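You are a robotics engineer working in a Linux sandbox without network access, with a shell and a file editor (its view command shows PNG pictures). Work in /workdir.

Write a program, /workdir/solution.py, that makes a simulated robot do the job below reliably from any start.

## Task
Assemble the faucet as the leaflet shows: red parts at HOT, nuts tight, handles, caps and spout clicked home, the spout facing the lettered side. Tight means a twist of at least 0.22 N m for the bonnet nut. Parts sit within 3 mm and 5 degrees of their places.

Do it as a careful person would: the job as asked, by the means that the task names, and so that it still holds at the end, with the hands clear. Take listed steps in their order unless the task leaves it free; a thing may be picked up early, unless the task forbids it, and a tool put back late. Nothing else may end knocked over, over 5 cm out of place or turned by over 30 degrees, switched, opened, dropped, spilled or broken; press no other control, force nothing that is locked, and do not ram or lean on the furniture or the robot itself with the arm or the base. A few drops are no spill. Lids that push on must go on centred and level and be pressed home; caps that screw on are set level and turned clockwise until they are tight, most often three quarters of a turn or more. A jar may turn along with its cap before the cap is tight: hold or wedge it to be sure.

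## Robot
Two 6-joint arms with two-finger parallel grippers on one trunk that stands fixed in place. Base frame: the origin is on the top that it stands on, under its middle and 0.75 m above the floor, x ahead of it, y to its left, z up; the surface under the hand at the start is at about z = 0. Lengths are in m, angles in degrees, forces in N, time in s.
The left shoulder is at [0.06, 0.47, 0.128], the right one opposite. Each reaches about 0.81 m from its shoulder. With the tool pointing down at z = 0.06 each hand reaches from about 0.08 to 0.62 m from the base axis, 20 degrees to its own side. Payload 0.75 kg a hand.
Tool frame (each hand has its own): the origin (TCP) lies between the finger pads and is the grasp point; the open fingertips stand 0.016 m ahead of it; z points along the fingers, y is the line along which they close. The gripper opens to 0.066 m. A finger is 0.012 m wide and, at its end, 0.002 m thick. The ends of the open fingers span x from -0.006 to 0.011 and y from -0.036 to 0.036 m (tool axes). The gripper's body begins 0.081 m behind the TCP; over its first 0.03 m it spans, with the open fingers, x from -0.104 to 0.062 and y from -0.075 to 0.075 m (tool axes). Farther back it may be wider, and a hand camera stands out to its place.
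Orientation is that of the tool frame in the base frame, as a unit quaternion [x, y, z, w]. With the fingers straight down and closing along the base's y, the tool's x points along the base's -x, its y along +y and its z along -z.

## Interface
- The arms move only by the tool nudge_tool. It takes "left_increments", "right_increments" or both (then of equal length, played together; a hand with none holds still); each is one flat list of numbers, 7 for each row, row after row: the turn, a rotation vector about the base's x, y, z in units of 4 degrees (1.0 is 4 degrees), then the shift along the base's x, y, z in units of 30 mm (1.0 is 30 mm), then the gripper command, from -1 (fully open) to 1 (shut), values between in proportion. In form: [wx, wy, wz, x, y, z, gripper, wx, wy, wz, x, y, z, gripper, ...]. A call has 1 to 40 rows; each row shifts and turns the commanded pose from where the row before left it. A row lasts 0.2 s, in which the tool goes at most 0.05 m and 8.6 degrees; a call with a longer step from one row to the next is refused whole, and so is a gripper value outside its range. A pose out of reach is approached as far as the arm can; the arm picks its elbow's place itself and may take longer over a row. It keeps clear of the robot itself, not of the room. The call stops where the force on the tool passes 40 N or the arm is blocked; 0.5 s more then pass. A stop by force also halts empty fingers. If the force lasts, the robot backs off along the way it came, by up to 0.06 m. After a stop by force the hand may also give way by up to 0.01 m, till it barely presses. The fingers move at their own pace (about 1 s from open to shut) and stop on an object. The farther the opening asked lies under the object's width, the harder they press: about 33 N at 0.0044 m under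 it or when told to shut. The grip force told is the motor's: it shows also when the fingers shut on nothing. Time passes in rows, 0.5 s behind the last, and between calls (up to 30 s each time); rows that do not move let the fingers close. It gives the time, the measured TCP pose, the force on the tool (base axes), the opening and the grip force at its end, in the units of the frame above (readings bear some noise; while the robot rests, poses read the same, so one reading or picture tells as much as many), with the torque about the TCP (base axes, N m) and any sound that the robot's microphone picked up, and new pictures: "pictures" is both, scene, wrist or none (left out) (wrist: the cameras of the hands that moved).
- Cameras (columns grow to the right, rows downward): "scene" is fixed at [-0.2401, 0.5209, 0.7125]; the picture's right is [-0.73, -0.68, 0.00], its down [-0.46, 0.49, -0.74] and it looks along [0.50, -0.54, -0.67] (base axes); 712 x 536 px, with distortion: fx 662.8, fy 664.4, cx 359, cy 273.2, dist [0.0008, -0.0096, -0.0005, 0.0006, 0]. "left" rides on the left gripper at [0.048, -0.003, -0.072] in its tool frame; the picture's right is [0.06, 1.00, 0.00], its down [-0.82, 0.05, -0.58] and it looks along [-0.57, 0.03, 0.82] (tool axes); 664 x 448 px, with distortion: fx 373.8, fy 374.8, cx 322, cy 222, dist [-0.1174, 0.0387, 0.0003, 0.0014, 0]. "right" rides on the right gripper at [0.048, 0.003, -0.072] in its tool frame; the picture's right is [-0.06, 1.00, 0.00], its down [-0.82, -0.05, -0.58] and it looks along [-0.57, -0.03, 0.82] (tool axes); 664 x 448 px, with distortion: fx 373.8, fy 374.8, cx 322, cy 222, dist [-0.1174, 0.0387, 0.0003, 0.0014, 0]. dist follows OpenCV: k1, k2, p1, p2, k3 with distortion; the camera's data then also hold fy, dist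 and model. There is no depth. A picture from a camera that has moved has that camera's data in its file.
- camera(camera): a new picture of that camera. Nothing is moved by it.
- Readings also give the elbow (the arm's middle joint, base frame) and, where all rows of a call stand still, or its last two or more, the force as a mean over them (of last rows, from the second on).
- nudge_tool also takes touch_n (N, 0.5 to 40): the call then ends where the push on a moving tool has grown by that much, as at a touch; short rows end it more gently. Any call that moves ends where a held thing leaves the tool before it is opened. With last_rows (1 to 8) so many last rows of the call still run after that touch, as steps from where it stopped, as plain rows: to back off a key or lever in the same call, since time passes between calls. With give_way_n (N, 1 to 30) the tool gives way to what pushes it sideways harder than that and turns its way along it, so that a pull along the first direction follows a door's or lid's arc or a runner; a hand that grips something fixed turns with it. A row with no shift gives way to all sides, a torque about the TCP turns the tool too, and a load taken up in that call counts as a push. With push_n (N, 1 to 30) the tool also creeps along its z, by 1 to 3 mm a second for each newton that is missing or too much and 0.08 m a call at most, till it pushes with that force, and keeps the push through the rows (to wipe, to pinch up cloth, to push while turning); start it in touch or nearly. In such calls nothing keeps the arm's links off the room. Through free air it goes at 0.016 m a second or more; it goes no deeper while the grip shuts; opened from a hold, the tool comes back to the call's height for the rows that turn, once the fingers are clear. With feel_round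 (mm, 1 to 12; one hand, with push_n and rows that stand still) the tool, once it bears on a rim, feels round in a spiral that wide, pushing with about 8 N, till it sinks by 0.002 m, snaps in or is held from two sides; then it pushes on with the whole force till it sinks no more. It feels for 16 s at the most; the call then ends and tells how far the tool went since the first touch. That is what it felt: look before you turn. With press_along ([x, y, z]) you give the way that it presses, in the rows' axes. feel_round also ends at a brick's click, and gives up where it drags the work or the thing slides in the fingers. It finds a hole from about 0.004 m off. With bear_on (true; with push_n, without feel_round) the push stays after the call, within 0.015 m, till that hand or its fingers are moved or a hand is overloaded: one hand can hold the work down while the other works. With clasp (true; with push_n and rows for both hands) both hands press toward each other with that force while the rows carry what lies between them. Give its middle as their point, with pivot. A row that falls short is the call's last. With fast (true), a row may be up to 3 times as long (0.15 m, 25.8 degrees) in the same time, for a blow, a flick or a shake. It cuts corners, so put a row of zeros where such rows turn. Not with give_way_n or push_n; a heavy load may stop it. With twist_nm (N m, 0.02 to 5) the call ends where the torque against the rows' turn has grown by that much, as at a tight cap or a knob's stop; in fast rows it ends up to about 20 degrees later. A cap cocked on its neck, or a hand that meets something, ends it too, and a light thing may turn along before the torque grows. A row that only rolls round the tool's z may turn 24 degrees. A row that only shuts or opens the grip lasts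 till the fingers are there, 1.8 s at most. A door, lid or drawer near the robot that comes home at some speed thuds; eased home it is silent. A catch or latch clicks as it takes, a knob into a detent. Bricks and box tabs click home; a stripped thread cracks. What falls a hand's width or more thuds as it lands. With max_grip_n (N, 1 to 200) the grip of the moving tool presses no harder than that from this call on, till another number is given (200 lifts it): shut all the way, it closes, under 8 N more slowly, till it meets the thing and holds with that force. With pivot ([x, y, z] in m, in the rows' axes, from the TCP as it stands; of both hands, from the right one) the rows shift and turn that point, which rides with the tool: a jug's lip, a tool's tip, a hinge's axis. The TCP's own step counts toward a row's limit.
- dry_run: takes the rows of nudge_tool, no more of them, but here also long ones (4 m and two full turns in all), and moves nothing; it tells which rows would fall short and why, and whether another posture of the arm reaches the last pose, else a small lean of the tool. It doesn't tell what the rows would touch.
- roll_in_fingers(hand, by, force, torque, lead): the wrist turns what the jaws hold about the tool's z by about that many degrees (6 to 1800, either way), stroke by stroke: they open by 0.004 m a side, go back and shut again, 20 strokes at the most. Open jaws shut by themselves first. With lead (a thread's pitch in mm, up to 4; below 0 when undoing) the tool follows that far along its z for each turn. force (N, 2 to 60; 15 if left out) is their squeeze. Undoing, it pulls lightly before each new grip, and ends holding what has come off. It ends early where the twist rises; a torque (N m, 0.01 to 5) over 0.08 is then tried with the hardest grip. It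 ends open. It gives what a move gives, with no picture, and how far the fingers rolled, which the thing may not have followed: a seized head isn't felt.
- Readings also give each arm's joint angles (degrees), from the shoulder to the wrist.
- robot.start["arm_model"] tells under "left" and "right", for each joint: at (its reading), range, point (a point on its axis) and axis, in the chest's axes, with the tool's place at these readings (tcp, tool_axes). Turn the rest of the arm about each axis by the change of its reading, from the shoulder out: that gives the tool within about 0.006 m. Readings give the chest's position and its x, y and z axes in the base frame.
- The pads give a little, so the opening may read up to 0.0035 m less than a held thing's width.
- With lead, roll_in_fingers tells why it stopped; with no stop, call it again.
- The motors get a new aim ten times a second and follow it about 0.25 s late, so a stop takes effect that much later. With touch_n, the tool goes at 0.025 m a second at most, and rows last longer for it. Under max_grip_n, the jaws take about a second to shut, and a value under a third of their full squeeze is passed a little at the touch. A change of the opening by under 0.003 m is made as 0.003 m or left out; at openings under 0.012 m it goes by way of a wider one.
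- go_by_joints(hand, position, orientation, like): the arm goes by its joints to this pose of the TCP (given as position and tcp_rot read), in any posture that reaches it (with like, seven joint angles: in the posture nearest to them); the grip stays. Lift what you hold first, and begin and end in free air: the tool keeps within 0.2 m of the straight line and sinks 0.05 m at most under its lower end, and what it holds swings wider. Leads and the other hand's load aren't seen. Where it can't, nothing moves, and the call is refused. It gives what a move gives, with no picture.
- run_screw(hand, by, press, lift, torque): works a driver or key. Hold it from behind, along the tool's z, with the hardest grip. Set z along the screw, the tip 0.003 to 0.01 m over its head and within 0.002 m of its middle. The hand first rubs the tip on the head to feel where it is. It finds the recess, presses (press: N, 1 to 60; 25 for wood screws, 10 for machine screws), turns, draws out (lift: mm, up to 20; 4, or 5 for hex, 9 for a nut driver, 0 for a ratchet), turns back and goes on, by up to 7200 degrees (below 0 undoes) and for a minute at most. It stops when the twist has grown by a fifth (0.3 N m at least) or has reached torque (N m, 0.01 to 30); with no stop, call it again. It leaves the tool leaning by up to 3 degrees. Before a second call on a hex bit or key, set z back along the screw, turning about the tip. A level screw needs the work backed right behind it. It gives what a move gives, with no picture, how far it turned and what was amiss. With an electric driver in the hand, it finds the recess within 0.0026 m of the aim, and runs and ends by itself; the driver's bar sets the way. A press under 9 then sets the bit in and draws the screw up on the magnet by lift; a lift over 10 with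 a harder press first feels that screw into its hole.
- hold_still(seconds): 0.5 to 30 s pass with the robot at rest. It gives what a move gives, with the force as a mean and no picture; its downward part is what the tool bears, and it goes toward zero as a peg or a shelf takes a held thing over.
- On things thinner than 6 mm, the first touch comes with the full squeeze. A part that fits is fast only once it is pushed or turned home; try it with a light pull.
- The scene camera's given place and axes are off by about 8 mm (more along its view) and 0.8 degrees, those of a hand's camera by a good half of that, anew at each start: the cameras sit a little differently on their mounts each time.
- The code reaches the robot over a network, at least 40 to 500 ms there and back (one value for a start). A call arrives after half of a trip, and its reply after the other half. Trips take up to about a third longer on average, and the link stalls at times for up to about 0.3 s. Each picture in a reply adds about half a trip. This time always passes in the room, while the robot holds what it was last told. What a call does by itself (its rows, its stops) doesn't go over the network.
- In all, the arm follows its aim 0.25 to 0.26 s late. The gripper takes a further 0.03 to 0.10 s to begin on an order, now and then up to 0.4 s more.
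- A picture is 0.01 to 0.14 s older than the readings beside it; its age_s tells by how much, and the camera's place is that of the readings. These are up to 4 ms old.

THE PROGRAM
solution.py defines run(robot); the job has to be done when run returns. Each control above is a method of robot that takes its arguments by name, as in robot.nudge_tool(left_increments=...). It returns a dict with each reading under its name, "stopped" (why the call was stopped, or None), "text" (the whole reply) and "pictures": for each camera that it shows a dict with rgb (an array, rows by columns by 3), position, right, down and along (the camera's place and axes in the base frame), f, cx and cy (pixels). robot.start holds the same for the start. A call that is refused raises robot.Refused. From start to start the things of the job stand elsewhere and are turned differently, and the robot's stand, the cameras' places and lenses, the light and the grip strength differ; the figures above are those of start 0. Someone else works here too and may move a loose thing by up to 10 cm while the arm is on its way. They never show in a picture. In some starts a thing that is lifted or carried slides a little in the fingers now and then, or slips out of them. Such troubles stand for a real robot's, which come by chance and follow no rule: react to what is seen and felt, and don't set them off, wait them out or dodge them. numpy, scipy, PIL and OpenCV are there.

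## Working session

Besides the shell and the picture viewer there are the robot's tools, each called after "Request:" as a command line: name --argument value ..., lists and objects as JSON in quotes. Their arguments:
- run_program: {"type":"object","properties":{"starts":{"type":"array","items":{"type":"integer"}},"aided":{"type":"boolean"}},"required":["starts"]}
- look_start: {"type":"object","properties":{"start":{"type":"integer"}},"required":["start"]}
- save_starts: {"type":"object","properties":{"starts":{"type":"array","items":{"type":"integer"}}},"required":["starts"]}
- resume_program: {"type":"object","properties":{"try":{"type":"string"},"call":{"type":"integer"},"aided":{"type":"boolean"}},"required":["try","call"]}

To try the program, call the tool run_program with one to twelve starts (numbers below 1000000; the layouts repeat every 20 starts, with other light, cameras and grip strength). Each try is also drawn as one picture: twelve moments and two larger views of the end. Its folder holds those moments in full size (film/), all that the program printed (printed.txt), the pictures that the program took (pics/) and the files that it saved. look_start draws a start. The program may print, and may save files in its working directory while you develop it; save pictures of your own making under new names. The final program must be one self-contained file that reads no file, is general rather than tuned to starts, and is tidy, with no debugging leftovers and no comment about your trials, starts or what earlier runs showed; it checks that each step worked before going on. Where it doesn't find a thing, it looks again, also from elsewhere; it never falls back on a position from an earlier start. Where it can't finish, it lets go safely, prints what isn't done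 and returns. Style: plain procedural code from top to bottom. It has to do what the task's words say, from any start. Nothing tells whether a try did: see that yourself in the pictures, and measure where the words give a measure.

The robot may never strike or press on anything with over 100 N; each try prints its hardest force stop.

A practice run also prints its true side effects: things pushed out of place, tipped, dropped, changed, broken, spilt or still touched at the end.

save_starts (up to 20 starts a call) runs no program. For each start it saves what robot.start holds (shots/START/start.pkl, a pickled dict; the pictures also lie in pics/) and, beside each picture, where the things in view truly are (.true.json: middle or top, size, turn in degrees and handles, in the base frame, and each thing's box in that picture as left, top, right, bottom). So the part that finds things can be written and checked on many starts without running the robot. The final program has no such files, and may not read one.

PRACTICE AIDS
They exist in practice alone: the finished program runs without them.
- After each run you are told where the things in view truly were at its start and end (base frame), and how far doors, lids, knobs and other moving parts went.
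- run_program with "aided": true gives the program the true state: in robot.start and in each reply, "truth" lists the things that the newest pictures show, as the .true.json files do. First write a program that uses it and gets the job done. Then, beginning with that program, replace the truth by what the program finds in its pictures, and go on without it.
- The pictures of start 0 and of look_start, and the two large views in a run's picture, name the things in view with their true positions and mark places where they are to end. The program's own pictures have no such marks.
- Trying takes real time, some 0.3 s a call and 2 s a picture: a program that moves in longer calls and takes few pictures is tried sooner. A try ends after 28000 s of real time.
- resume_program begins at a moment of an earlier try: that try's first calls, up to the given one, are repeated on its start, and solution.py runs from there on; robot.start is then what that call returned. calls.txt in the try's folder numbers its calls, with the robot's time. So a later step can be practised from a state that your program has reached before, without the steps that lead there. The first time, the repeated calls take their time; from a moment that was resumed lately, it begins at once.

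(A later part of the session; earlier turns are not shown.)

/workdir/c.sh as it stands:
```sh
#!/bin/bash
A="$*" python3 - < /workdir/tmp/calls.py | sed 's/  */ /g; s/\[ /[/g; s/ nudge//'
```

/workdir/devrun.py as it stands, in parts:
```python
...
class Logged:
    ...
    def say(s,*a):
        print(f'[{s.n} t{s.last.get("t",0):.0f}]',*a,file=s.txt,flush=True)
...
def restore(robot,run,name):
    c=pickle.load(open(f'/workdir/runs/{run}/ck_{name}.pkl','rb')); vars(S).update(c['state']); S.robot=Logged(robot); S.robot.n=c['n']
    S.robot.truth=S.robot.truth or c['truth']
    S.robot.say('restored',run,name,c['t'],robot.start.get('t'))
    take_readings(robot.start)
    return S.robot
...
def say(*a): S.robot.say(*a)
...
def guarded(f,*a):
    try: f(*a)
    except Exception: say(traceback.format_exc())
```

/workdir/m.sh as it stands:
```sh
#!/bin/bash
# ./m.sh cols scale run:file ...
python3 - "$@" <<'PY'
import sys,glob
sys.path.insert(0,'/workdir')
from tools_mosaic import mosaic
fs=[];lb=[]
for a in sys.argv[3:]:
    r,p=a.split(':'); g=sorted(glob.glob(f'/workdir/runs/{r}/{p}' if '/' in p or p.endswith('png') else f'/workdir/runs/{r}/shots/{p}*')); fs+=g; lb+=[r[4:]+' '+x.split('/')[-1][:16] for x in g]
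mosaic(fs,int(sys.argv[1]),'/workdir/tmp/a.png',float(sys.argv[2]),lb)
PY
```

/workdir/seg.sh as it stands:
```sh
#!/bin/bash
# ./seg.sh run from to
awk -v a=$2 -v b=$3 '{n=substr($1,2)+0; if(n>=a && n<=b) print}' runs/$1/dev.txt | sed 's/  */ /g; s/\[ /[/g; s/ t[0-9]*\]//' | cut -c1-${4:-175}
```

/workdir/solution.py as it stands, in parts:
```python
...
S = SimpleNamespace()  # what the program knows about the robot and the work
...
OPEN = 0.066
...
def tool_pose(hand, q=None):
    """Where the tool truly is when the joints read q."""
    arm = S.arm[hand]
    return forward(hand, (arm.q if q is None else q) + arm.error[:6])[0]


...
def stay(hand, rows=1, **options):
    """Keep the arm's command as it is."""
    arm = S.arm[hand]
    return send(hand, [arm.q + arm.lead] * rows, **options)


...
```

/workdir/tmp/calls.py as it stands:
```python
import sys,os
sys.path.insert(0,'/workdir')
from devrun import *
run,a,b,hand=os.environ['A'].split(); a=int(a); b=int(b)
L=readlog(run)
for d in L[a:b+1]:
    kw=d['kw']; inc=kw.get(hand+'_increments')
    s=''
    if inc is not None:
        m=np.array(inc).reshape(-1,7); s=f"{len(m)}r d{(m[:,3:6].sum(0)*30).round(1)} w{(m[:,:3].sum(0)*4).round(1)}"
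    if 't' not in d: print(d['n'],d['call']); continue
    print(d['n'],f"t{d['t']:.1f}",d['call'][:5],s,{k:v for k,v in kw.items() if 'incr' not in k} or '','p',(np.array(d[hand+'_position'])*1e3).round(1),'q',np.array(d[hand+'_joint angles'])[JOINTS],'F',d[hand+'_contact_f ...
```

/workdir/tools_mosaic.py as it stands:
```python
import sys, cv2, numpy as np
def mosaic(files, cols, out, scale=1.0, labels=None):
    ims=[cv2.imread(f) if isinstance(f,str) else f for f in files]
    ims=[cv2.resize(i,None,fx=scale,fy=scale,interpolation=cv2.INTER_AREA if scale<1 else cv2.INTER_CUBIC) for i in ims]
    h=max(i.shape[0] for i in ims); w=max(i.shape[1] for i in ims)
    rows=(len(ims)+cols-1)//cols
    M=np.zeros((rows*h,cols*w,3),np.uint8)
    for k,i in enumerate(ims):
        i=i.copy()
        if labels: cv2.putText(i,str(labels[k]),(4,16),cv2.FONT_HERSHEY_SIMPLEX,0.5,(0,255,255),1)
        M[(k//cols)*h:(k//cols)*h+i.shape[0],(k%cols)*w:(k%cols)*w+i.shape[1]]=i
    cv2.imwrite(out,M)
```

View /workdir/runs/033_start100/film.png

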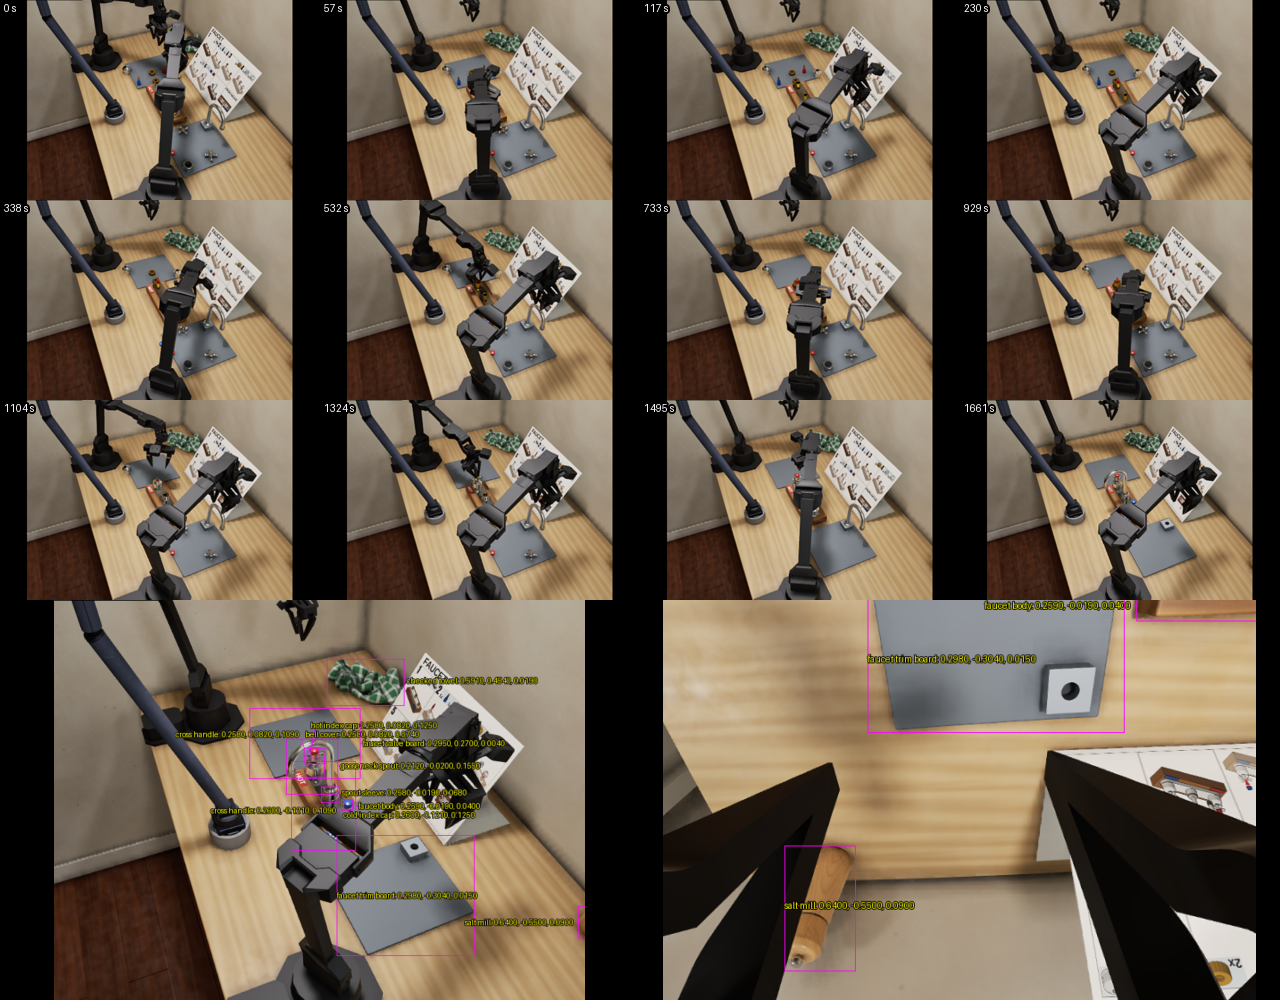

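```bash
cd /workdir && cat > solution_drop.py <<'EOF'
import sys; sys.path.insert(0,'/workdir')
from devrun import *
RUN,CK,*ROWS=open('/workdir/tmp/resume.txt').read().split()
ROWS=[int(x) for x in ROWS]
D=dict(left=None)
gv,cg,co=P.grip_value,P.check_grip,P.close_on
def grip_value(hand):
    if D['left'] is not None and S.arm[hand].held is not None:
        D['left']-=1
        if D['left']<0: return float(np.clip(1-2*(S.arm[hand].width+0.012)/OPEN,-1,1))
    return gv(hand)
def check_grip(hand):
    if D['left'] is not None and D['left']<0:
        D['left']=None; say('DROPPED at',(tool_pose(hand)[:3,3]*1e3).round()); stay(hand,3); stay(hand,3)
        if S.arm[hand].held is not None: say('not dropped')
    cg(hand)
def close_on(part,move):
    co(part,move)
    if ROWS and part.boss is None: D['left']=ROWS.pop(0)
P.grip_value,P.check_grip,P.close_on=grip_value,check_grip,close_on
def run(robot):
    restore(robot,RUN,CK)
    guarded(P.work)
EOF
cp solution_drop.py solution.py; grep "CHECKPOINT step11" runs/032_*/dev.txt; echo "032_start21 step11 0 1 9" > tmp/resume.txt; ./c.sh 032_start21 788 805 right | cut -c1-150
```

```text
runs/032_start21/dev.txt:[774 t1386] CHECKPOINT step11 774
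runs/032_start25/dev.txt:[757 t1467] CHECKPOINT step11 757
runs/032_start32/dev.txt:[836 t1506] CHECKPOINT step11 836
runs/032_start33/dev.txt:[857 t1568] CHECKPOINT step11 857
runs/032_start37/dev.txt:[856 t1560] CHECKPOINT step11 856
runs/032_start66/dev.txt:[817 t1525] CHECKPOINT step11 817
788 t1417.3 15r d[-64.6 47.4 -13.4] w[-2.1 -5.5 72. ] p [278.7 -75.1 234.5] q [62.2 18.4 64. -2.7 96.8 -117.9] F [3.0, 4.9, 0.4] w 16.1 
789 t1418.2 1r d[0. 0. 0.] w[0. 0. -0.] {'pictures': 'wrist'} p [278.5 -75.5 234.4] q [62.2 18.2 64.2 -2.7 96.7 -117.9] F [2.5, 4.3, -0.5] w 16.1 
790 t1420.0 3r d[32.4 0.4 -14.6] w[-0.3 2.7 1.9] p [306.5 -79.8 232.9] q [57.8 20.3 61.3 -0.3 97. -123.5] F [-3.6, -4.6, -5.0] w 16.1 
791 t1421.0 2r d[-0.1 -0.1 -10.3] w[-0.4 0.3 -0.1] p [307.4 -78.5 227.5] q [57.8 20.4 62.2 -0.3 95.9 -123.7] F [-0.7, -0.1, -1.3] w 16.1 
792 t1421.9 1r d[0.1 0.2 -2.6] w[-0.2 0.1 -0.4] p [307.2 -78.3 224.9] q [57.8 20.4 62.6 -0.3 95.6 -123.5] F [-0.6, 1.4, -0.9] w 16.1 
793 t1422.7 1r d[0.4 0.6 -3.3] w[-0.1 0. 0. ] p [307.7 -78. 223.1] q [57.8 20.5 62.9 -0.3 95.1 -123.5] F [0.2, 0.8, 0.7] w 16.1 
794 t1423.5 1r d[-0.1 -0.1 -1.8] w[-0.1 0.1 0. ] p [307.7 -77.8 219.5] q [57.8 20.5 63.6 -0.3 94.6 -123.5] F [-0.2, 0.8, 0.3] w 16.1 
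795 t1424.4 1r d[-2.2 -3.4 17.3] w[1.8 -1.2 0. ] p [307.8 -78.3 218.8] q [57.8 20.5 63.7 -0.3 94.6 -123.5] F [0.7, 1.7, -2.2] w 16.1 
796 t1425.2 1r d[-0.5 -0.7 4.9] w[0.6 -0.4 0. ] p [307. -78.9 219.2] q [57.8 20.5 63.7 -0.3 94.9 -123.5] F [1.0, 1.1, -2.9] w 16.1 
797 t1426.0 1r d[0.4 0.6 1.8] w[0.5 -0.3 0. ] p [307.3 -78.7 221.1] q [57.8 20.2 63.7 -0.2 94.6 -123.5] F [1.0, 2.1, -2.4] w 16.1 
798 t1426.9 1r d[0.4 -0.1 -0.1] w[0.1 -0.2 -0. ] p [307.7 -78.4 222. ] q [57.8 20.1 63.7 -0.2 94.5 -123.5] F [1.4, 3.0, -0.9] w 16.1 
799 t1427.7 1r d[-0.1 -0.2 -0.8] w[-0. 0. 0.] p [307.9 -77.8 223. ] q [57.8 20. 63.7 -0.3 94.2 -123.5] F [2.7, 5.3, 0.3] w 16.1 
800 t1428.5 1r d[-0.5 -0.8 -2. ] w[-0.3 0.2 -0. ] p [307.5 -78.7 221.4] q [57.8 19.8 64.3 -0.3 93.9 -123.5] F [2.1, 3.2, -2.6] w 16.1 
801 t1429.5 1r d[-0.3 -0.5 -0.4] w[-0. 0. 0.] p [307.4 -79. 221.6] q [57.8 19.8 64.3 -0.3 93.9 -123.5] F [1.1, 1.3, -2.6] w 16.1 
802 t1430.3 1r d[-0.2 -0.3 -0.5] w[-0. 0. 0.] p [307.4 -79.1 221.8] q [57.8 19.7 64.4 -0.3 93.9 -123.5] F [2.2, 3.2, -1.3] w 16.1 
803 t1431.2 1r d[1.9 4.7 -18.8] w[-2. 1.4 0.3] p [306.9 -79.4 221.1] q [57.8 19.7 64.5 -0.3 93.9 -123.5] F [1.1, 0.3, -1.3] w 16.1 
804 t1432.0 1r d[0.2 0.4 -2.2] w[-0.2 0.1 -0. ] p [307.3 -78.8 216.1] q [57.8 20.3 64.5 -0.3 94. -123.5] F [-1.6, -3.0, -2.7] w 16.1 
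805 t1433.0 1r d[0.2 0.4 -2.2] w[-0.2 0.1 -0. ] p [307.3 -78.7 215.7] q [57.8 20.4 64.5 -0.3 94. -123.5] F [-0.5, -2.4, -2.2] w 16.1 
```

Request:
resume_program --try "032_start21" --call 774 --aided true

```text
start 21: the program ran to its end; ended at 2558 s after 430 calls; force stops 0; side effects: none; picture: runs/034_start21/film.png
truly, at the start (base frame, m): faucet body middle [0.31, -0.07, 0.04], turned -90.0 degrees; hot valve middle [0.453, 0.306, 0.035], turned 9.0 degrees; bell cover middle [0.47, 0.236, 0.026], turned -138.0 degrees; cold valve middle [0.422, 0.052, 0.01], turned 2.0 degrees; bell cover middle [0.269, 0.139, 0.026], turned -177.0 degrees; spout sleeve middle [0.223, -0.451, 0.02], turned -1.0 degrees; bonnet nut middle [0.365, 0.204, 0.016], turned -24.0 degrees; cross handle middle [0.361, -0.294, 0.021], turned -97.0 degrees; hot index cap middle [0.231, -0.378, 0.015], turned -86.0 degrees; bonnet nut middle [0.321, 0.289, 0.016], turned -7.0 degrees; cross handle middle [0.327, -0.44, 0.021], turned 83.0 degrees; cold index cap middle [0.277, -0.278, 0.015], turned -97.0 degrees; gooseneck spout middle [0.444, -0.351, 0.104], turned -7.0 degrees; faucet valve board middle [0.345, 0.223, 0.004], turned -90.0 degrees; faucet leaflet middle [0.621, -0.035, 0.133], turned -91.0 degrees; faucet trim board middle [0.352, -0.363, 0.015], turned -97.0 degrees
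truly, at the end (base frame, m): faucet body middle [0.308, -0.074, 0.04], turned -91.0 degrees; bell cover middle [0.311, 0.027, 0.074], turned 176.0 degrees; bell cover middle [0.306, -0.176, 0.074], turned 63.0 degrees; spout sleeve middle [0.308, -0.074, 0.068], turned -3.0 degrees; cross handle middle [0.306, -0.176, 0.109], turned 179.0 degrees; hot index cap middle [0.31, 0.028, 0.125], turned 47.0 degrees; cross handle middle [0.31, 0.028, 0.109], turned 87.0 degrees; cold index cap middle [0.306, -0.176, 0.125], turned -169.0 degrees; gooseneck spout middle [0.316, -0.26, 0.04], turned -76.0 degrees; faucet trim board middle [0.303, -0.351, 0.015], turned 1.0 degrees; faucet valve board middle [0.345, 0.223, 0.004], turned -90.0 degrees; checked towel middle [0.641, 0.404, 0.019], its own corners [[0.602, 0.506, 0.001], [0.549, 0.411, 0.001], [0.719, 0.351, 0.01], [0.722, 0.385, 0.001]], 22% lying open
Stopped, because no spout is to be seen.
Not done: spout (middle).
```

```bash
cd /workdir; ./seg.sh 034_start21 774 1300 330 | sed 's/np.float64//g; s/array//g' | grep -v " sink "
```

```text
[774 restored 032_start21 step11 1386.5 1386.5
[776 PLAN spout middle right 13.3 tilt 8 at [454. -300. 10.] to None
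[780 refit spout 0.63 0.53 [0.19 0.16 0.51 0.11 0.02 0.41] tilt 3 TRUTH d[-2.3 0.1 1. ] tilt 3
[783 at grasp [0.23 -0.42 0.59 0.11 0.18 0.1 ] F[1.2 0.4 1.4] M[0.01 0.09 0.04] w35.9 g0.0
[784 shut [0.23 -0.34 -0.84 0.01 0.35 0.25] F[0. -2. 3.9] M[-0.05 -0.07 0.03] w16.1 g27.9
[785 DROPPED at [451. -309. 176.]
[786 TROUBLE the spout slipped out of the fingers check_grip < check_grip < send < stay < check_grip < send
[788 changes []
[794 examine [452. -299. 0.] [('spout', (0.46), (0.3), ([348., -215., 21.]), 88, 'TRUTH d[160.1 -194.5 80.2] tilt 4'), ('spout', (0.31), (0.27), ([481., -290., 17.]), 85, 'TRUTH d[-65.5 15.1 81.2] tilt 4'), ('spout', (0.34), (0.26), ([567., -241., 22.]), 
[794 PLAN spout middle right 14.4 tilt 26 at [454. -300. 10.] to None
[798 refit spout 0.4 0.37 [5.42 1.19 -0.97 0.91 0.86 7.91] tilt 4 TRUTH d[-10.2 0. 3.1] tilt 4
[798 PLAN spout middle right 14.6 tilt 26 at [459. -298. 9.] to None
[802 refit spout 0.68 0.69 [-6.37 -1.26 1.2 -0.97 4.24 -9.58] tilt 4 TRUTH d[-2. -0.4 0.9] tilt 4
[808 at grasp [0.17 0.07 0.48 -0.31 0.77 -0.37] F[2. 1.1 -0.3] M[-0.06 0.02 -0.03] w36.1 g0.0
[809 shut [0.39 0.12 2.06 -0.18 0.61 -0.34] F[-2.2 -1.4 0.3] M[-0.02 0.01 0.01] w16.1 g27.9
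[810 DROPPED at [460. -303. 137.]
[812 not dropped
[813 held 0.24 firm [-0.78 0.24 0.28 0.05 0.25 -0.37] [-4, -9, -27, -13, -7] F[-0.4 -0.9 -0.2] M[0.02 0.03 0.01] w16.1 g27.8 TRUTH d[-3.8 0.6 -29.4] tilt 3 vs 4
[814 >> nudge_tool stopped in row 34 (right hand): the held thing left the tool; the commanded pose is now th None
[814 TROUBLE the spout slipped out of the fingers check_grip < check_grip < send < play < travel < hover
[816 changes [[444.0, -396.0, 18.0], [444.0, -400.0, 18.0], [444.0, -404.0, 18.0], [444.0, -408.0, 18.0], [444.0, -392.0, 18.0], [444.0, -388.0, 18.0], [444.0, -384.0, 18.0], [444.0, -380.0, 18.0], [444.0, -336.0, 18.0], [444.0, -340.0, 18.0], [444.0, -344.0, 18.0], [444.0, -348.0, 18.0], [444.0, -352.0, 18.0], [444.0, -356.0, 1
[822 examine [444. -396. 18.] [('spout', (0.13), (0.13), ([450., -300., 37.]), 4, 'TRUTH d[-155.6 -6.3 -62.5] tilt 104')]
[828 examine [314. -295. 0.] [('spout', (0.6), (0.41), ([268., -196., 62.]), 89, 'TRUTH d[9.6 8.9 -20.6] tilt 104'), ('spout', (0.47), (0.46), ([232., -247., 22.]), 89, 'TRUTH d[2.4 -5.6 16.7] tilt 104'), ('spout', (0.46), (0.36), ([357., -213., 22.]), 86
[828 PLAN spout middle right 30.7 tilt 46 at [245. -184. 61.] to [309. -74. 60.]
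[832 refit spout 0.29 0.26 [-1.22 0.06 -0.03 0.84 0.53 3.82] tilt 90 TRUTH d[5.3 4.4 -18.8] tilt 104
[832 TROUBLE the spout is not where it was refit < approach < fetch < mount < attempt
[834 changes [[444.0, -396.0, 18.0], [444.0, -400.0, 18.0], [444.0, -404.0, 18.0], [444.0, -408.0, 18.0], [444.0, -392.0, 18.0], [444.0, -388.0, 18.0], [444.0, -384.0, 18.0], [444.0, -380.0, 18.0], [444.0, -336.0, 18.0], [444.0, -340.0, 18.0], [444.0, -344.0, 18.0], [444.0, -348.0, 18.0], [444.0, -352.0, 18.0], [444.0, -356.0, 1
[840 examine [444. -396. 18.] [('spout', (0.16), (0.14), ([460., -299., 35.]), 3, 'TRUTH d[-166.5 -4.2 -62.1] tilt 104')]
[846 examine [268. -196. 0.] [('spout', (0.48), (0.4), ([384., -225., 22.]), 90, 'TRUTH d[-32.3 40. 16.8] tilt 104'), ('spout', (0.49), (0.36), ([351., -157., 60.]), 89, 'TRUTH d[-0.6 -26.9 -19.9] tilt 104'), ('spout', (0.34), (0.34), ([233., -258., 24.])
[878 examine [325. -139. 78.] [('spout', (0.29), (0.23), ([309., -155., 80.]), 90, 'TRUTH d[-0.3 -23. -42.2] tilt 104'), ('spout', (0.08), (0.12), ([458., -307., 35.]), 4, 'TRUTH d[-168.1 3.5 -60. ] tilt 104')]
[885 examine [560. 444. 27.] [('spout', (0.3), (0.3), ([589., 410., 25.]), 87, 'TRUTH d[-346.7 -634.3 12.1] tilt 104')]
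[891 examine [261. 99. 22.] []
[898 examine [534. -102. 22.] [('spout', (0.26), (0.28), ([536., -58., 22.]), 87, 'TRUTH d[-285.6 -251.4 15.5] tilt 104'), ('spout', (0.0), (0.01), ([448., -300., 35.]), 3, 'TRUTH d[-83.4 23.5 -61.4] tilt 104')]
[904 examine [525. -239. 23.] [('spout', (0.3), (0.23), ([540., -240., 23.]), 86, 'TRUTH d[-290.1 -69.8 15.7] tilt 104'), ('spout', (0.13), (0.13), ([448., -298., 34.]), 1, 'TRUTH d[-92.1 9.1 -61.7] tilt 104')]
[940 examine [330. -332. 22.] [('spout', (0.37), (0.32), ([341., -333., 22.]), 91, 'TRUTH d[1.2 -6.6 15.4] tilt 104'), ('spout', (0.14), (0.14), ([457., -298., 35.]), 4, 'TRUTH d[-163.7 -7.9 -60.3] tilt 104')]
[947 examine [564. 448. 24.] [('spout', (0.3), (0.3), ([589., 447., 22.]), 90, 'TRUTH d[-317.9 -638.4 15.8] tilt 104')]
[954 examine [243. -255. 21.] [('spout', (0.36), (0.38), ([234., -257., 26.]), 90, 'TRUTH d[0.7 -8.8 14.4] tilt 104'), ('spout', (0.14), (0.13), ([448., -305., 34.]), 5, 'TRUTH d[-144.9 -3.7 -60.3] tilt 104')]
[960 examine [166. -384. 21.] [('spout', (0.01), (0.02), ([448., -306., 35.]), 2, 'TRUTH d[-84.7 30.6 -62.4] tilt 104')]
[966 examine [538. -120. 24.] [('spout', (0.35), (0.29), ([541., -120., 23.]), 89, 'TRUTH d[-245.8 -220. 15.1] tilt 104'), ('spout', (0.0), (0.0), ([449., -300., 35.]), 2, 'TRUTH d[-83.2 28.8 -62. ] tilt 104')]
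[966 after search missing [('spout', None)]
[998 examine [326. -138. 78.] [('spout', (0.32), (0.23), ([323., -141., 81.]), 89, 'TRUTH d[-1.4 -35.8 -37.7] tilt 104'), ('spout', (0.07), (0.11), ([457., -308., 34.]), 3, 'TRUTH d[-159.4 2.3 -61.5] tilt 104')]
[1005 examine [560. 444. 27.] [('spout', (0.28), (0.3), ([580., 412., 27.]), 88, 'TRUTH d[-345.8 -677.8 13. ] tilt 104')]
[1012 examine [525. -246. 19.] [('spout', (0.36), (0.26), ([514., -238., 24.]), 88, 'TRUTH d[-243.7 -91.3 14.6] tilt 104'), ('spout', (0.07), (0.07), ([449., -305., 33.]), 5, 'TRUTH d[-123.6 -6.3 -58. ] tilt 104')]
[1018 examine [268. -216. 64.] [('spout', (0.41), (0.34), ([266., -177., 64.]), 89, 'TRUTH d[15.4 -8.2 -23.4] tilt 104'), ('spout', (0.22), (0.17), ([454., -303., 35.]), 2, 'TRUTH d[-133.6 -6.1 -62.1] tilt 104')]
[1025 examine [621. 324. 21.] [('spout', (0.27), (0.26), ([633., 325., 23.]), 87, 'TRUTH d[-309.6 -668.7 14.5] tilt 104')]
[1059 examine [2. 46. 20.] []
[1065 examine [584. 449. 21.] [('spout', (0.29), (0.3), ([571., 445., 22.]), 89, 'TRUTH d[-311.1 -645.1 14.8] tilt 104')]
[1072 examine [243. -255. 20.] [('spout', (0.4), (0.37), ([235., -275., 19.]), 86, 'TRUTH d[1.5 -6.3 17.8] tilt 104'), ('spout', (0.13), (0.12), ([453., -306., 34.]), 8, 'TRUTH d[-149.2 -3.4 -59.7] tilt 104')]
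[1079 examine [558. 180. 22.] [('spout', (0.23), (0.21), ([555., 181., 24.]), 88, 'TRUTH d[-313.2 -407. 15.8] tilt 104')]
[1085 examine [532. 127. 20.] []
[1085 after search missing [('spout', None)]
[1116 examine [325. -139. 78.] [('spout', (0.25), (0.22), ([308., -159., 78.]), 90, 'TRUTH d[13.1 -17.9 -36.6] tilt 104'), ('spout', (0.08), (0.12), ([458., -307., 34.]), 5, 'TRUTH d[-169.1 3.6 -59.5] tilt 104')]
[1122 examine [395. -251. 20.] [('spout', (0.47), (0.33), ([372., -214., 21.]), 89, 'TRUTH d[14.5 -92.3 16.3] tilt 104'), ('spout', (0.09), (0.1), ([451., -306., 36.]), 3, 'TRUTH d[-159.8 3.3 -62.6] tilt 104')]
[1129 examine [259. 99. 21.] []
[1136 examine [268. -215. 63.] [('spout', (0.41), (0.34), ([262., -175., 63.]), 87, 'TRUTH d[18.5 -10.2 -24.9] tilt 104'), ('spout', (0.2), (0.16), ([455., -303., 35.]), 2, 'TRUTH d[-135. -6.8 -61.7] tilt 104')]
[1143 examine [479. 176. 25.] []
[1177 examine [-0. 46. 20.] []
[1183 examine [555. 446. 20.] [('spout', (0.28), (0.3), ([582., 412., 24.]), 87, 'TRUTH d[-347.3 -677.1 15.1] tilt 104')]
[1190 examine [166. -381. 23.] [('spout', (0.0), (0.01), ([450., -304., 35.]), 3, 'TRUTH d[-174.2 15.1 -61.3] tilt 104')]
[1196 examine [243. -255. 20.] [('spout', (0.34), (0.35), ([233., -258., 26.]), 89, 'TRUTH d[1. -9. 14.3] tilt 104'), ('spout', (0.16), (0.15), ([451., -306., 34.]), 9, 'TRUTH d[-147.6 -2.1 -60.7] tilt 104')]
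[1203 examine [532. 126. 21.] []
[1203 after search missing [('spout', None)]
[1203 TROUBLE no spout is to be seen locate < fetch < mount < attempt
[1203 CHECKPOINT step11x 1203
[1204 END 1
```

View /workdir/runs/034_start21/film.png

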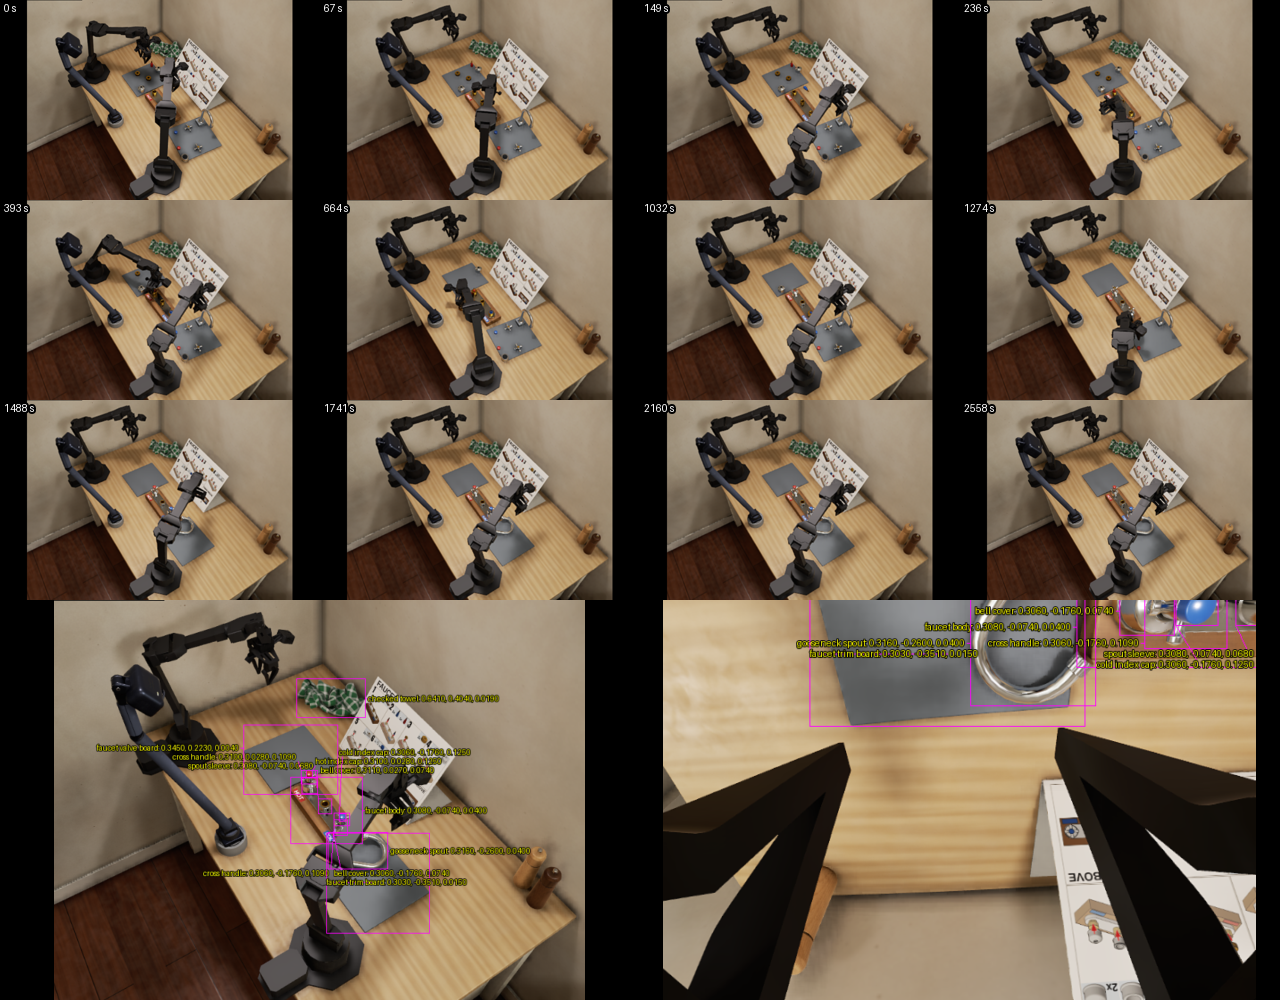

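```bash
cd /workdir && sed -n 30,40p offline.py; grep -h -E "examine .*spout" runs/029_start59/dev.txt runs/028_start2/dev.txt | sed 's/np.float64//g; s/array//g; s/  */ /g' | cut -c1-150; grep -h -E "refit spout" runs/029_start59/dev.txt runs/028_start2/dev.txt | cut -c1-140; ./m.sh 3 0.6 034_start21:0828 029_start59:112 028_start2:075; ls runs/029_start59/shots | awk -F_ '$1>1118' | tr '\n' ' ' | cut -c1-900
```

```text
    S.body=d['body']
    v=viewof(d,h); v.n=d['n']; v.tag=d['tag']; return v
def crop(v,c,size,out=260,pts=(),gamma=.8):
    px=project(v,c); dist=np.linalg.norm(c-v.camera[:3,3]); r=max(8,int(size/dist*374/2))
    return cv2.resize(show(v,pts,out/(2*r),(px[0],px[1],r),gamma=gamma),(out,out))
def outline_px(v,p):
    e=part_edges(p.kind,p.colour,apply(inverse(p.pose),v.camera[:3,3])); return project(v,apply(p.pose,e[:,:3]))
def side(v,p,x=(-32,32),z=(-6,60),k=7,gamma=.8):
    """rectified side view on the plane through the axis, mm grid"""
    ax=p.pose[:3,2]; u=unit(np.cross(ax,v.camera[:3,3]-p.pose[:3,3]))
    X,Z=np.meshgrid(np.arange(x[0],x[1],1/k),np.arange(z[1],z[0],-1/k))
[1595 t2386] examine [ 356. -140. 18.] [('spout', (0.46), (0.35), ([ 364., -128., 22.]), 88, 'TRUTH d[ 2.7 -75.8 23.8] tilt 95'), ('spout', (0.12), (0
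[1602 t2408] examine [314. 32. 0.] [('spout', (0.35), (0.39), ([269., 124., 63.]), 90, 'TRUTH d[ 105.6 -296.3 -18. ] tilt 95'), ('spout', (0.27), (0.2
[1639 t2522] examine [ 248. -239. 25.] [('spout', (0.39), (0.3), ([ 248., -244., 21.]), 87, 'TRUTH d[ 6.3 -0.2 22.3] tilt 95'), ('spout', (0.2), (0.2)
[1652 t2564] examine [ 72. 298. 22.] [('spout', (0.04), (0.06), ([ 73., 266., 22.]), 88, 'TRUTH d[ 151.3 -486.1 21.9] tilt 95')]
[1658 t2582] examine [568. 544. 22.] [('spout', (0.36), (0.29), ([564., 547., 21.]), 89, 'TRUTH d[-340.9 -667.3 24.3] tilt 95')]
[1664 t2600] examine [660. 203. 19.] [('spout', (0.18), (0.22), ([658., 206., 25.]), 88, 'TRUTH d[-299.9 -423.6 20.4] tilt 95')]
[1699 t2700] examine [ 255. -248. 22.] [('spout', (0.44), (0.33), ([ 266., -237., 19.]), 89, 'TRUTH d[ -0.2 -11.1 23. ] tilt 95'), ('spout', (0.24), (
[1724 t2764] examine [569. 548. 18.] [('spout', (0.25), (0.28), ([576., 547., 22.]), 93, 'TRUTH d[-252.3 -640.1 24. ] tilt 95')]
[1755 t2854] examine [ 248. -239. 25.] [('spout', (0.42), (0.31), ([ 263., -240., 18.]), 87, 'TRUTH d[ 2.9 -8.5 24. ] tilt 95'), ('spout', (0.21), (0.
[1761 t2871] examine [ 317. -203. 21.] [('spout', (0.43), (0.3), ([ 344., -180., 18.]), 87, 'TRUTH d[-30. -68.8 24. ] tilt 95'), ('spout', (0.2), (0.1
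[1768 t2891] examine [567. 544. 23.] [('spout', (0.29), (0.29), ([587., 556., 20.]), 87, 'TRUTH d[-344.1 -657.3 20.7] tilt 95')]
[1781 t2921] examine [ 355. -143. 22.] [('spout', (0.42), (0.35), ([ 362., -139., 17.]), 91, 'TRUTH d[-2.3 16.6 25.9] tilt 95'), ('spout', (0.12), (0.
[1817 t3027] examine [ 246. -238. 22.] [('spout', (0.55), (0.43), ([ 249., -238., 23.]), 89, 'TRUTH d[ 5.5 -6.1 21.1] tilt 95'), ('spout', (0.17), (0.
[752 t1668] examine [ 528. -332. 18.] [('spout', (0.41), (0.42), ([ 472., -241., 23.]), 87, 'TRUTH d[ 102.3 -106.8 0.7] tilt 97'), ('spout', (0.27), (
[758 t1690] examine [ 580. -536. 18.] [('spout', (0.73), (0.66), ([ 544., -340., 21.]), 91, 'TRUTH d[37.2 70.2 5.2] tilt 97'), ('spout', (0.35), (0.36
[770 t1717] examine [ 532. -324. 18.] [('spout', (0.59), (0.41), ([ 475., -226., 24.]), 88, 'TRUTH d[-3.2 0.2 2. ] tilt 97'), ('spout', (0.19), (0.29)
[778 t1738] examine [ 532. -324. 18.] [('spout', (0.36), (0.36), ([ 471., -224., 25.]), 89, 'TRUTH d[-0.6 -2.1 2.6] tilt 97'), ('spout', (0.31), (0.33
[784 t1758] examine [ 464. -212. 18.] [('spout', (0.46), (0.36), ([ 558., -337., 23.]), 86, 'TRUTH d[-19.4 110.8 -0.8] tilt 97'), ('spout', (0.3), (0.
[790 t1778] examine [ 444. -324. 18.] [('spout', (0.34), (0.36), ([ 473., -226., 25.]), 87, 'TRUTH d[-2.4 0.4 1.3] tilt 97'), ('spout', (0.26), (0.24)
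[796 t1800] examine [ 520. -484. 18.] [('spout', (0.78), (0.74), ([ 462., -319., 20.]), 93, 'TRUTH d[116.2 55.9 10.1] tilt 97'), ('spout', (0.48), (0.
[808 t1833] examine [ 532. -324. 18.] [('spout', (0.39), (0.38), ([ 470., -225., 27.]), 89, 'TRUTH d[-0.4 -1.7 1.8] tilt 97'), ('spout', (0.25), (0.28
[814 t1853] examine [ 468. -224. 18.] [('spout', (0.34), (0.32), ([ 451., -384., 22.]), 83, 'TRUTH d[91.6 8.5 -1.2] tilt 97'), ('spout', (0.32), (0.35
[820 t1874] examine [ 520. -484. 18.] [('spout', (0.46), (0.43), ([ 454., -368., 22.]), 88, 'TRUTH d[85.3 -9.9 6.1] tilt 97'), ('spout', (0.44), (0.59
[826 t1893] examine [ 444. -324. 18.] [('spout', (0.29), (0.31), ([ 473., -231., 25.]), 89, 'TRUTH d[-3.9 3.7 2.5] tilt 97'), ('spout', (0.28), (0.28)
[832 t1914] examine [ 284. -324. 18.] [('spout', (0.47), (0.48), ([ 500., -213., 21.]), 93, 'TRUTH d[-23.6 -10.6 9. ] tilt 97'), ('spout', (0.38), (0.
[838 t1938] examine [ 462. -319. 0.] [('spout', (0.36), (0.38), ([ 478., -227., 21.]), 84, 'TRUTH d[-3.9 2. 2.6] tilt 97'), ('spout', (0.3), (0.24), (
[1051 t1775] refit spout 0.61 [ 0.18  0.28 -0.03  0.18 -0.48  1.84] tilt 3 TRUTH d[0.3 1.6 0.9] tilt 3
[1122 t1879] refit spout 0.55 [-2.26 -3.23 -0.98  0.56  1.58 -3.67] tilt 2 TRUTH d[2.4 3.4 2.2] tilt 2
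[1587 t2371] refit spout 0.25 [ 0.93  0.84 -0.48 -1.52 -0.82 11.61] tilt 1 TRUTH d[ -62.5 -177.2 -104.4] tilt 95
[1821 t3040] refit spout 0.62 [-0.99 -1.42  5.04  5.26  9.39  0.7 ] tilt 95 TRUTH d[ 7.3 -5.3 17.4] tilt 95
[1825 t3053] refit spout 0.5 [ 0.33 -0.28  1.55 -1.37  0.25  0.34] tilt 96 TRUTH d[ 7.5 -5.4 18.1] tilt 95
[1845 t3088] refit spout 0.52 [ 7.06 -1.42  2.88  7.1  -6.28 -3.89] tilt 97 TRUTH d[ 1.8  0.4 -3.8] tilt 96
[1850 t3109] refit spout 0.69 [ 0.34  0.15  0.42 -0.12  7.88  0.52] tilt 97 TRUTH d[ 1.9 -0.2  1.3] tilt 96
[734 t1627] refit spout 0.62 [ 0.04  0.43  0.94 -0.27 -0.03  0.69] tilt 2 TRUTH d[ 0.5 -1.3  0.1] tilt 3
[762 t1703] refit spout 0.19 [ 1.71  0.93  1.83  3.69 -8.16 -8.7 ] tilt 98 TRUTH d[37.3 53.1 19.3] tilt 97
[800 t1819] refit spout 0.22 [ -0.02  -1.66   4.91 -19.43  -4.65  -8.16] tilt 100 TRUTH d[120.2  44.1   3.5] tilt 97
1122_120_refit.jpg 1122_121_refit.jpg 1134_122_held.jpg 1136_123_held.jpg 1136_124_nobody.jpg 1139_125_hover.jpg 1233_126_held.jpg 1233_127_nobody.jpg 1236_128_hover.jpg 1238_129_held.jpg 1238_130_nobody.jpg 1241_131_hover.jpg 1347_132_held.jpg 1347_133_nobody.jpg 1350_134_hover.jpg 1352_135_held.jpg 1352_136_nobody.jpg 1355_137_hover.jpg 1457_138_held.jpg 1457_139_hover.jpg 1553_140_held.jpg 1553_141_hover.jpg 1587_142_refit.jpg 1587_143_refit.jpg 1589_144_change.jpg 1595_145_examine.jpg 1595_146_examine.jpg 1595_147_examine.jpg 1602_148_examine.jpg 1602_149_examine.jpg 1602_150_examine.jpg 1608_151_boss.jpg 1608_152_boss.jpg 1608_153_boss.jpg 1639_154_examine.jpg 1639_155_examine.jpg 1639_156_examine.jpg 1645_157_examine.jpg 1645_158_examine.jpg 1645_159_examine.jpg 1652_160_examine.jpg 1652_161_examine.jpg 1652_162_examine.jpg 1658_163_examine.jpg 1658_164_examine.jpg 1658_165_examine
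```

View /workdir/tmp/a.png

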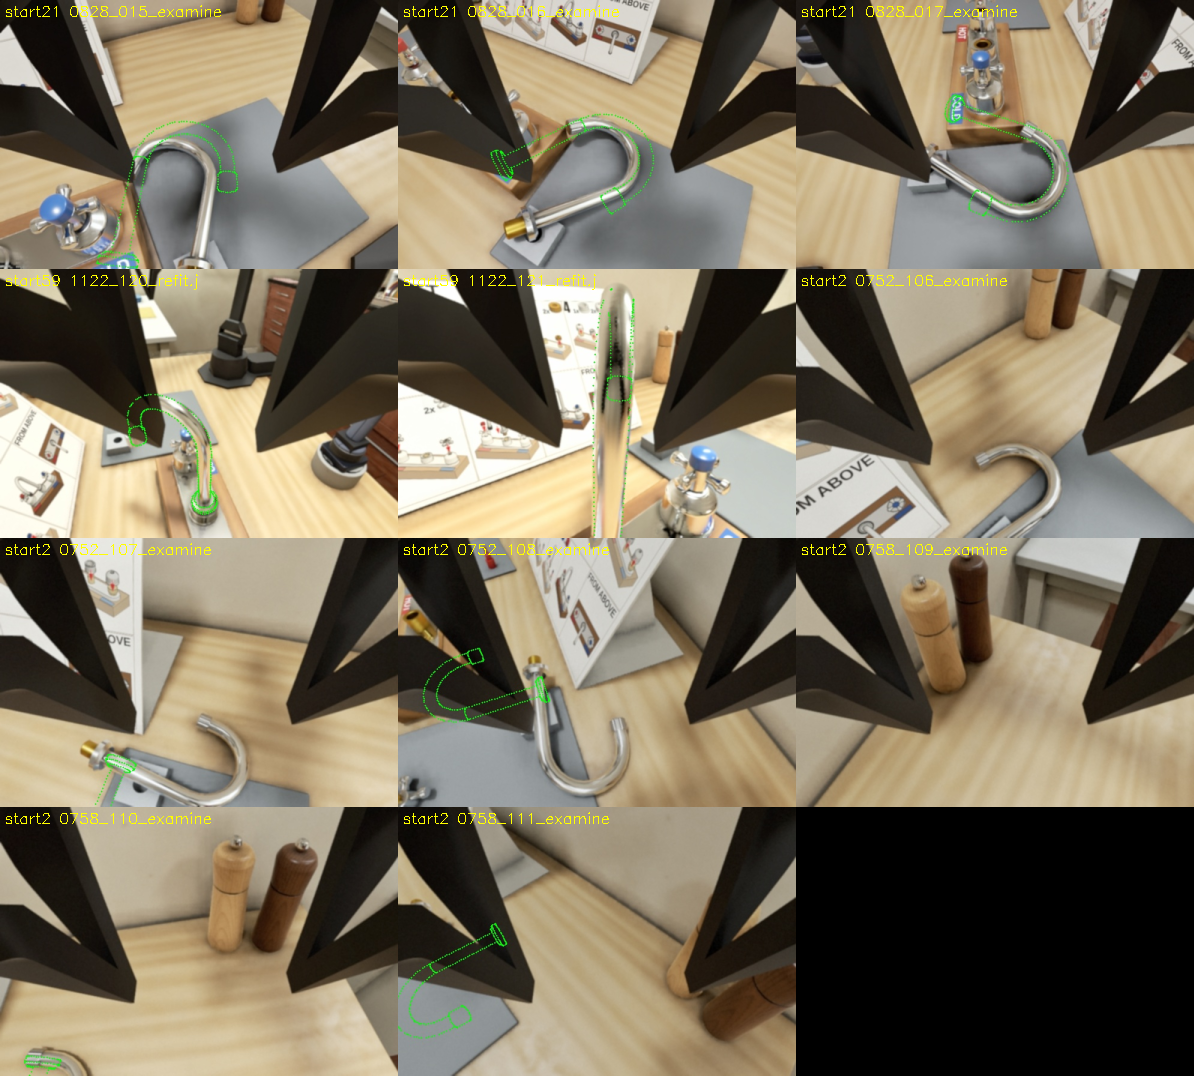

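```bash
cd /workdir; ls; wc -l src/*; cat build.sh
```

```text
__pycache__
bak
bodyfit.py
build.sh
bundle.py
c.sh
dev.py
devrun.py
ev.py
fit1.py
fit2.py
fit3.py
fit4.py
fitshape.py
kin.py
last.sh
leadlib.py
m.sh
offline.py
pics
plot.py
prog.py
replay
runs
seg.sh
shots
solution.py
solution_dev.py
solution_drop.py
solution_resume.py
src
start0
stiff.py
sum.sh
tmp
tools_mosaic.py
vis.py
   101 src/10_geom.py
   281 src/20_arm.py
   144 src/30_see.py
   178 src/40_body.py
   129 src/45_parts.py
   198 src/50_paths.py
    40 src/55_calib.py
   268 src/60_find.py
   180 src/65_plan.py
   190 src/70_grasp.py
   279 src/75_mount.py
   263 src/90_main.py
  2251 total
#!/bin/bash
cd /workdir; cat src/[0-9]*.py > prog.py
if [ "$1" = final ]; then grep -v '#dev$' prog.py > solution.py; fi
```

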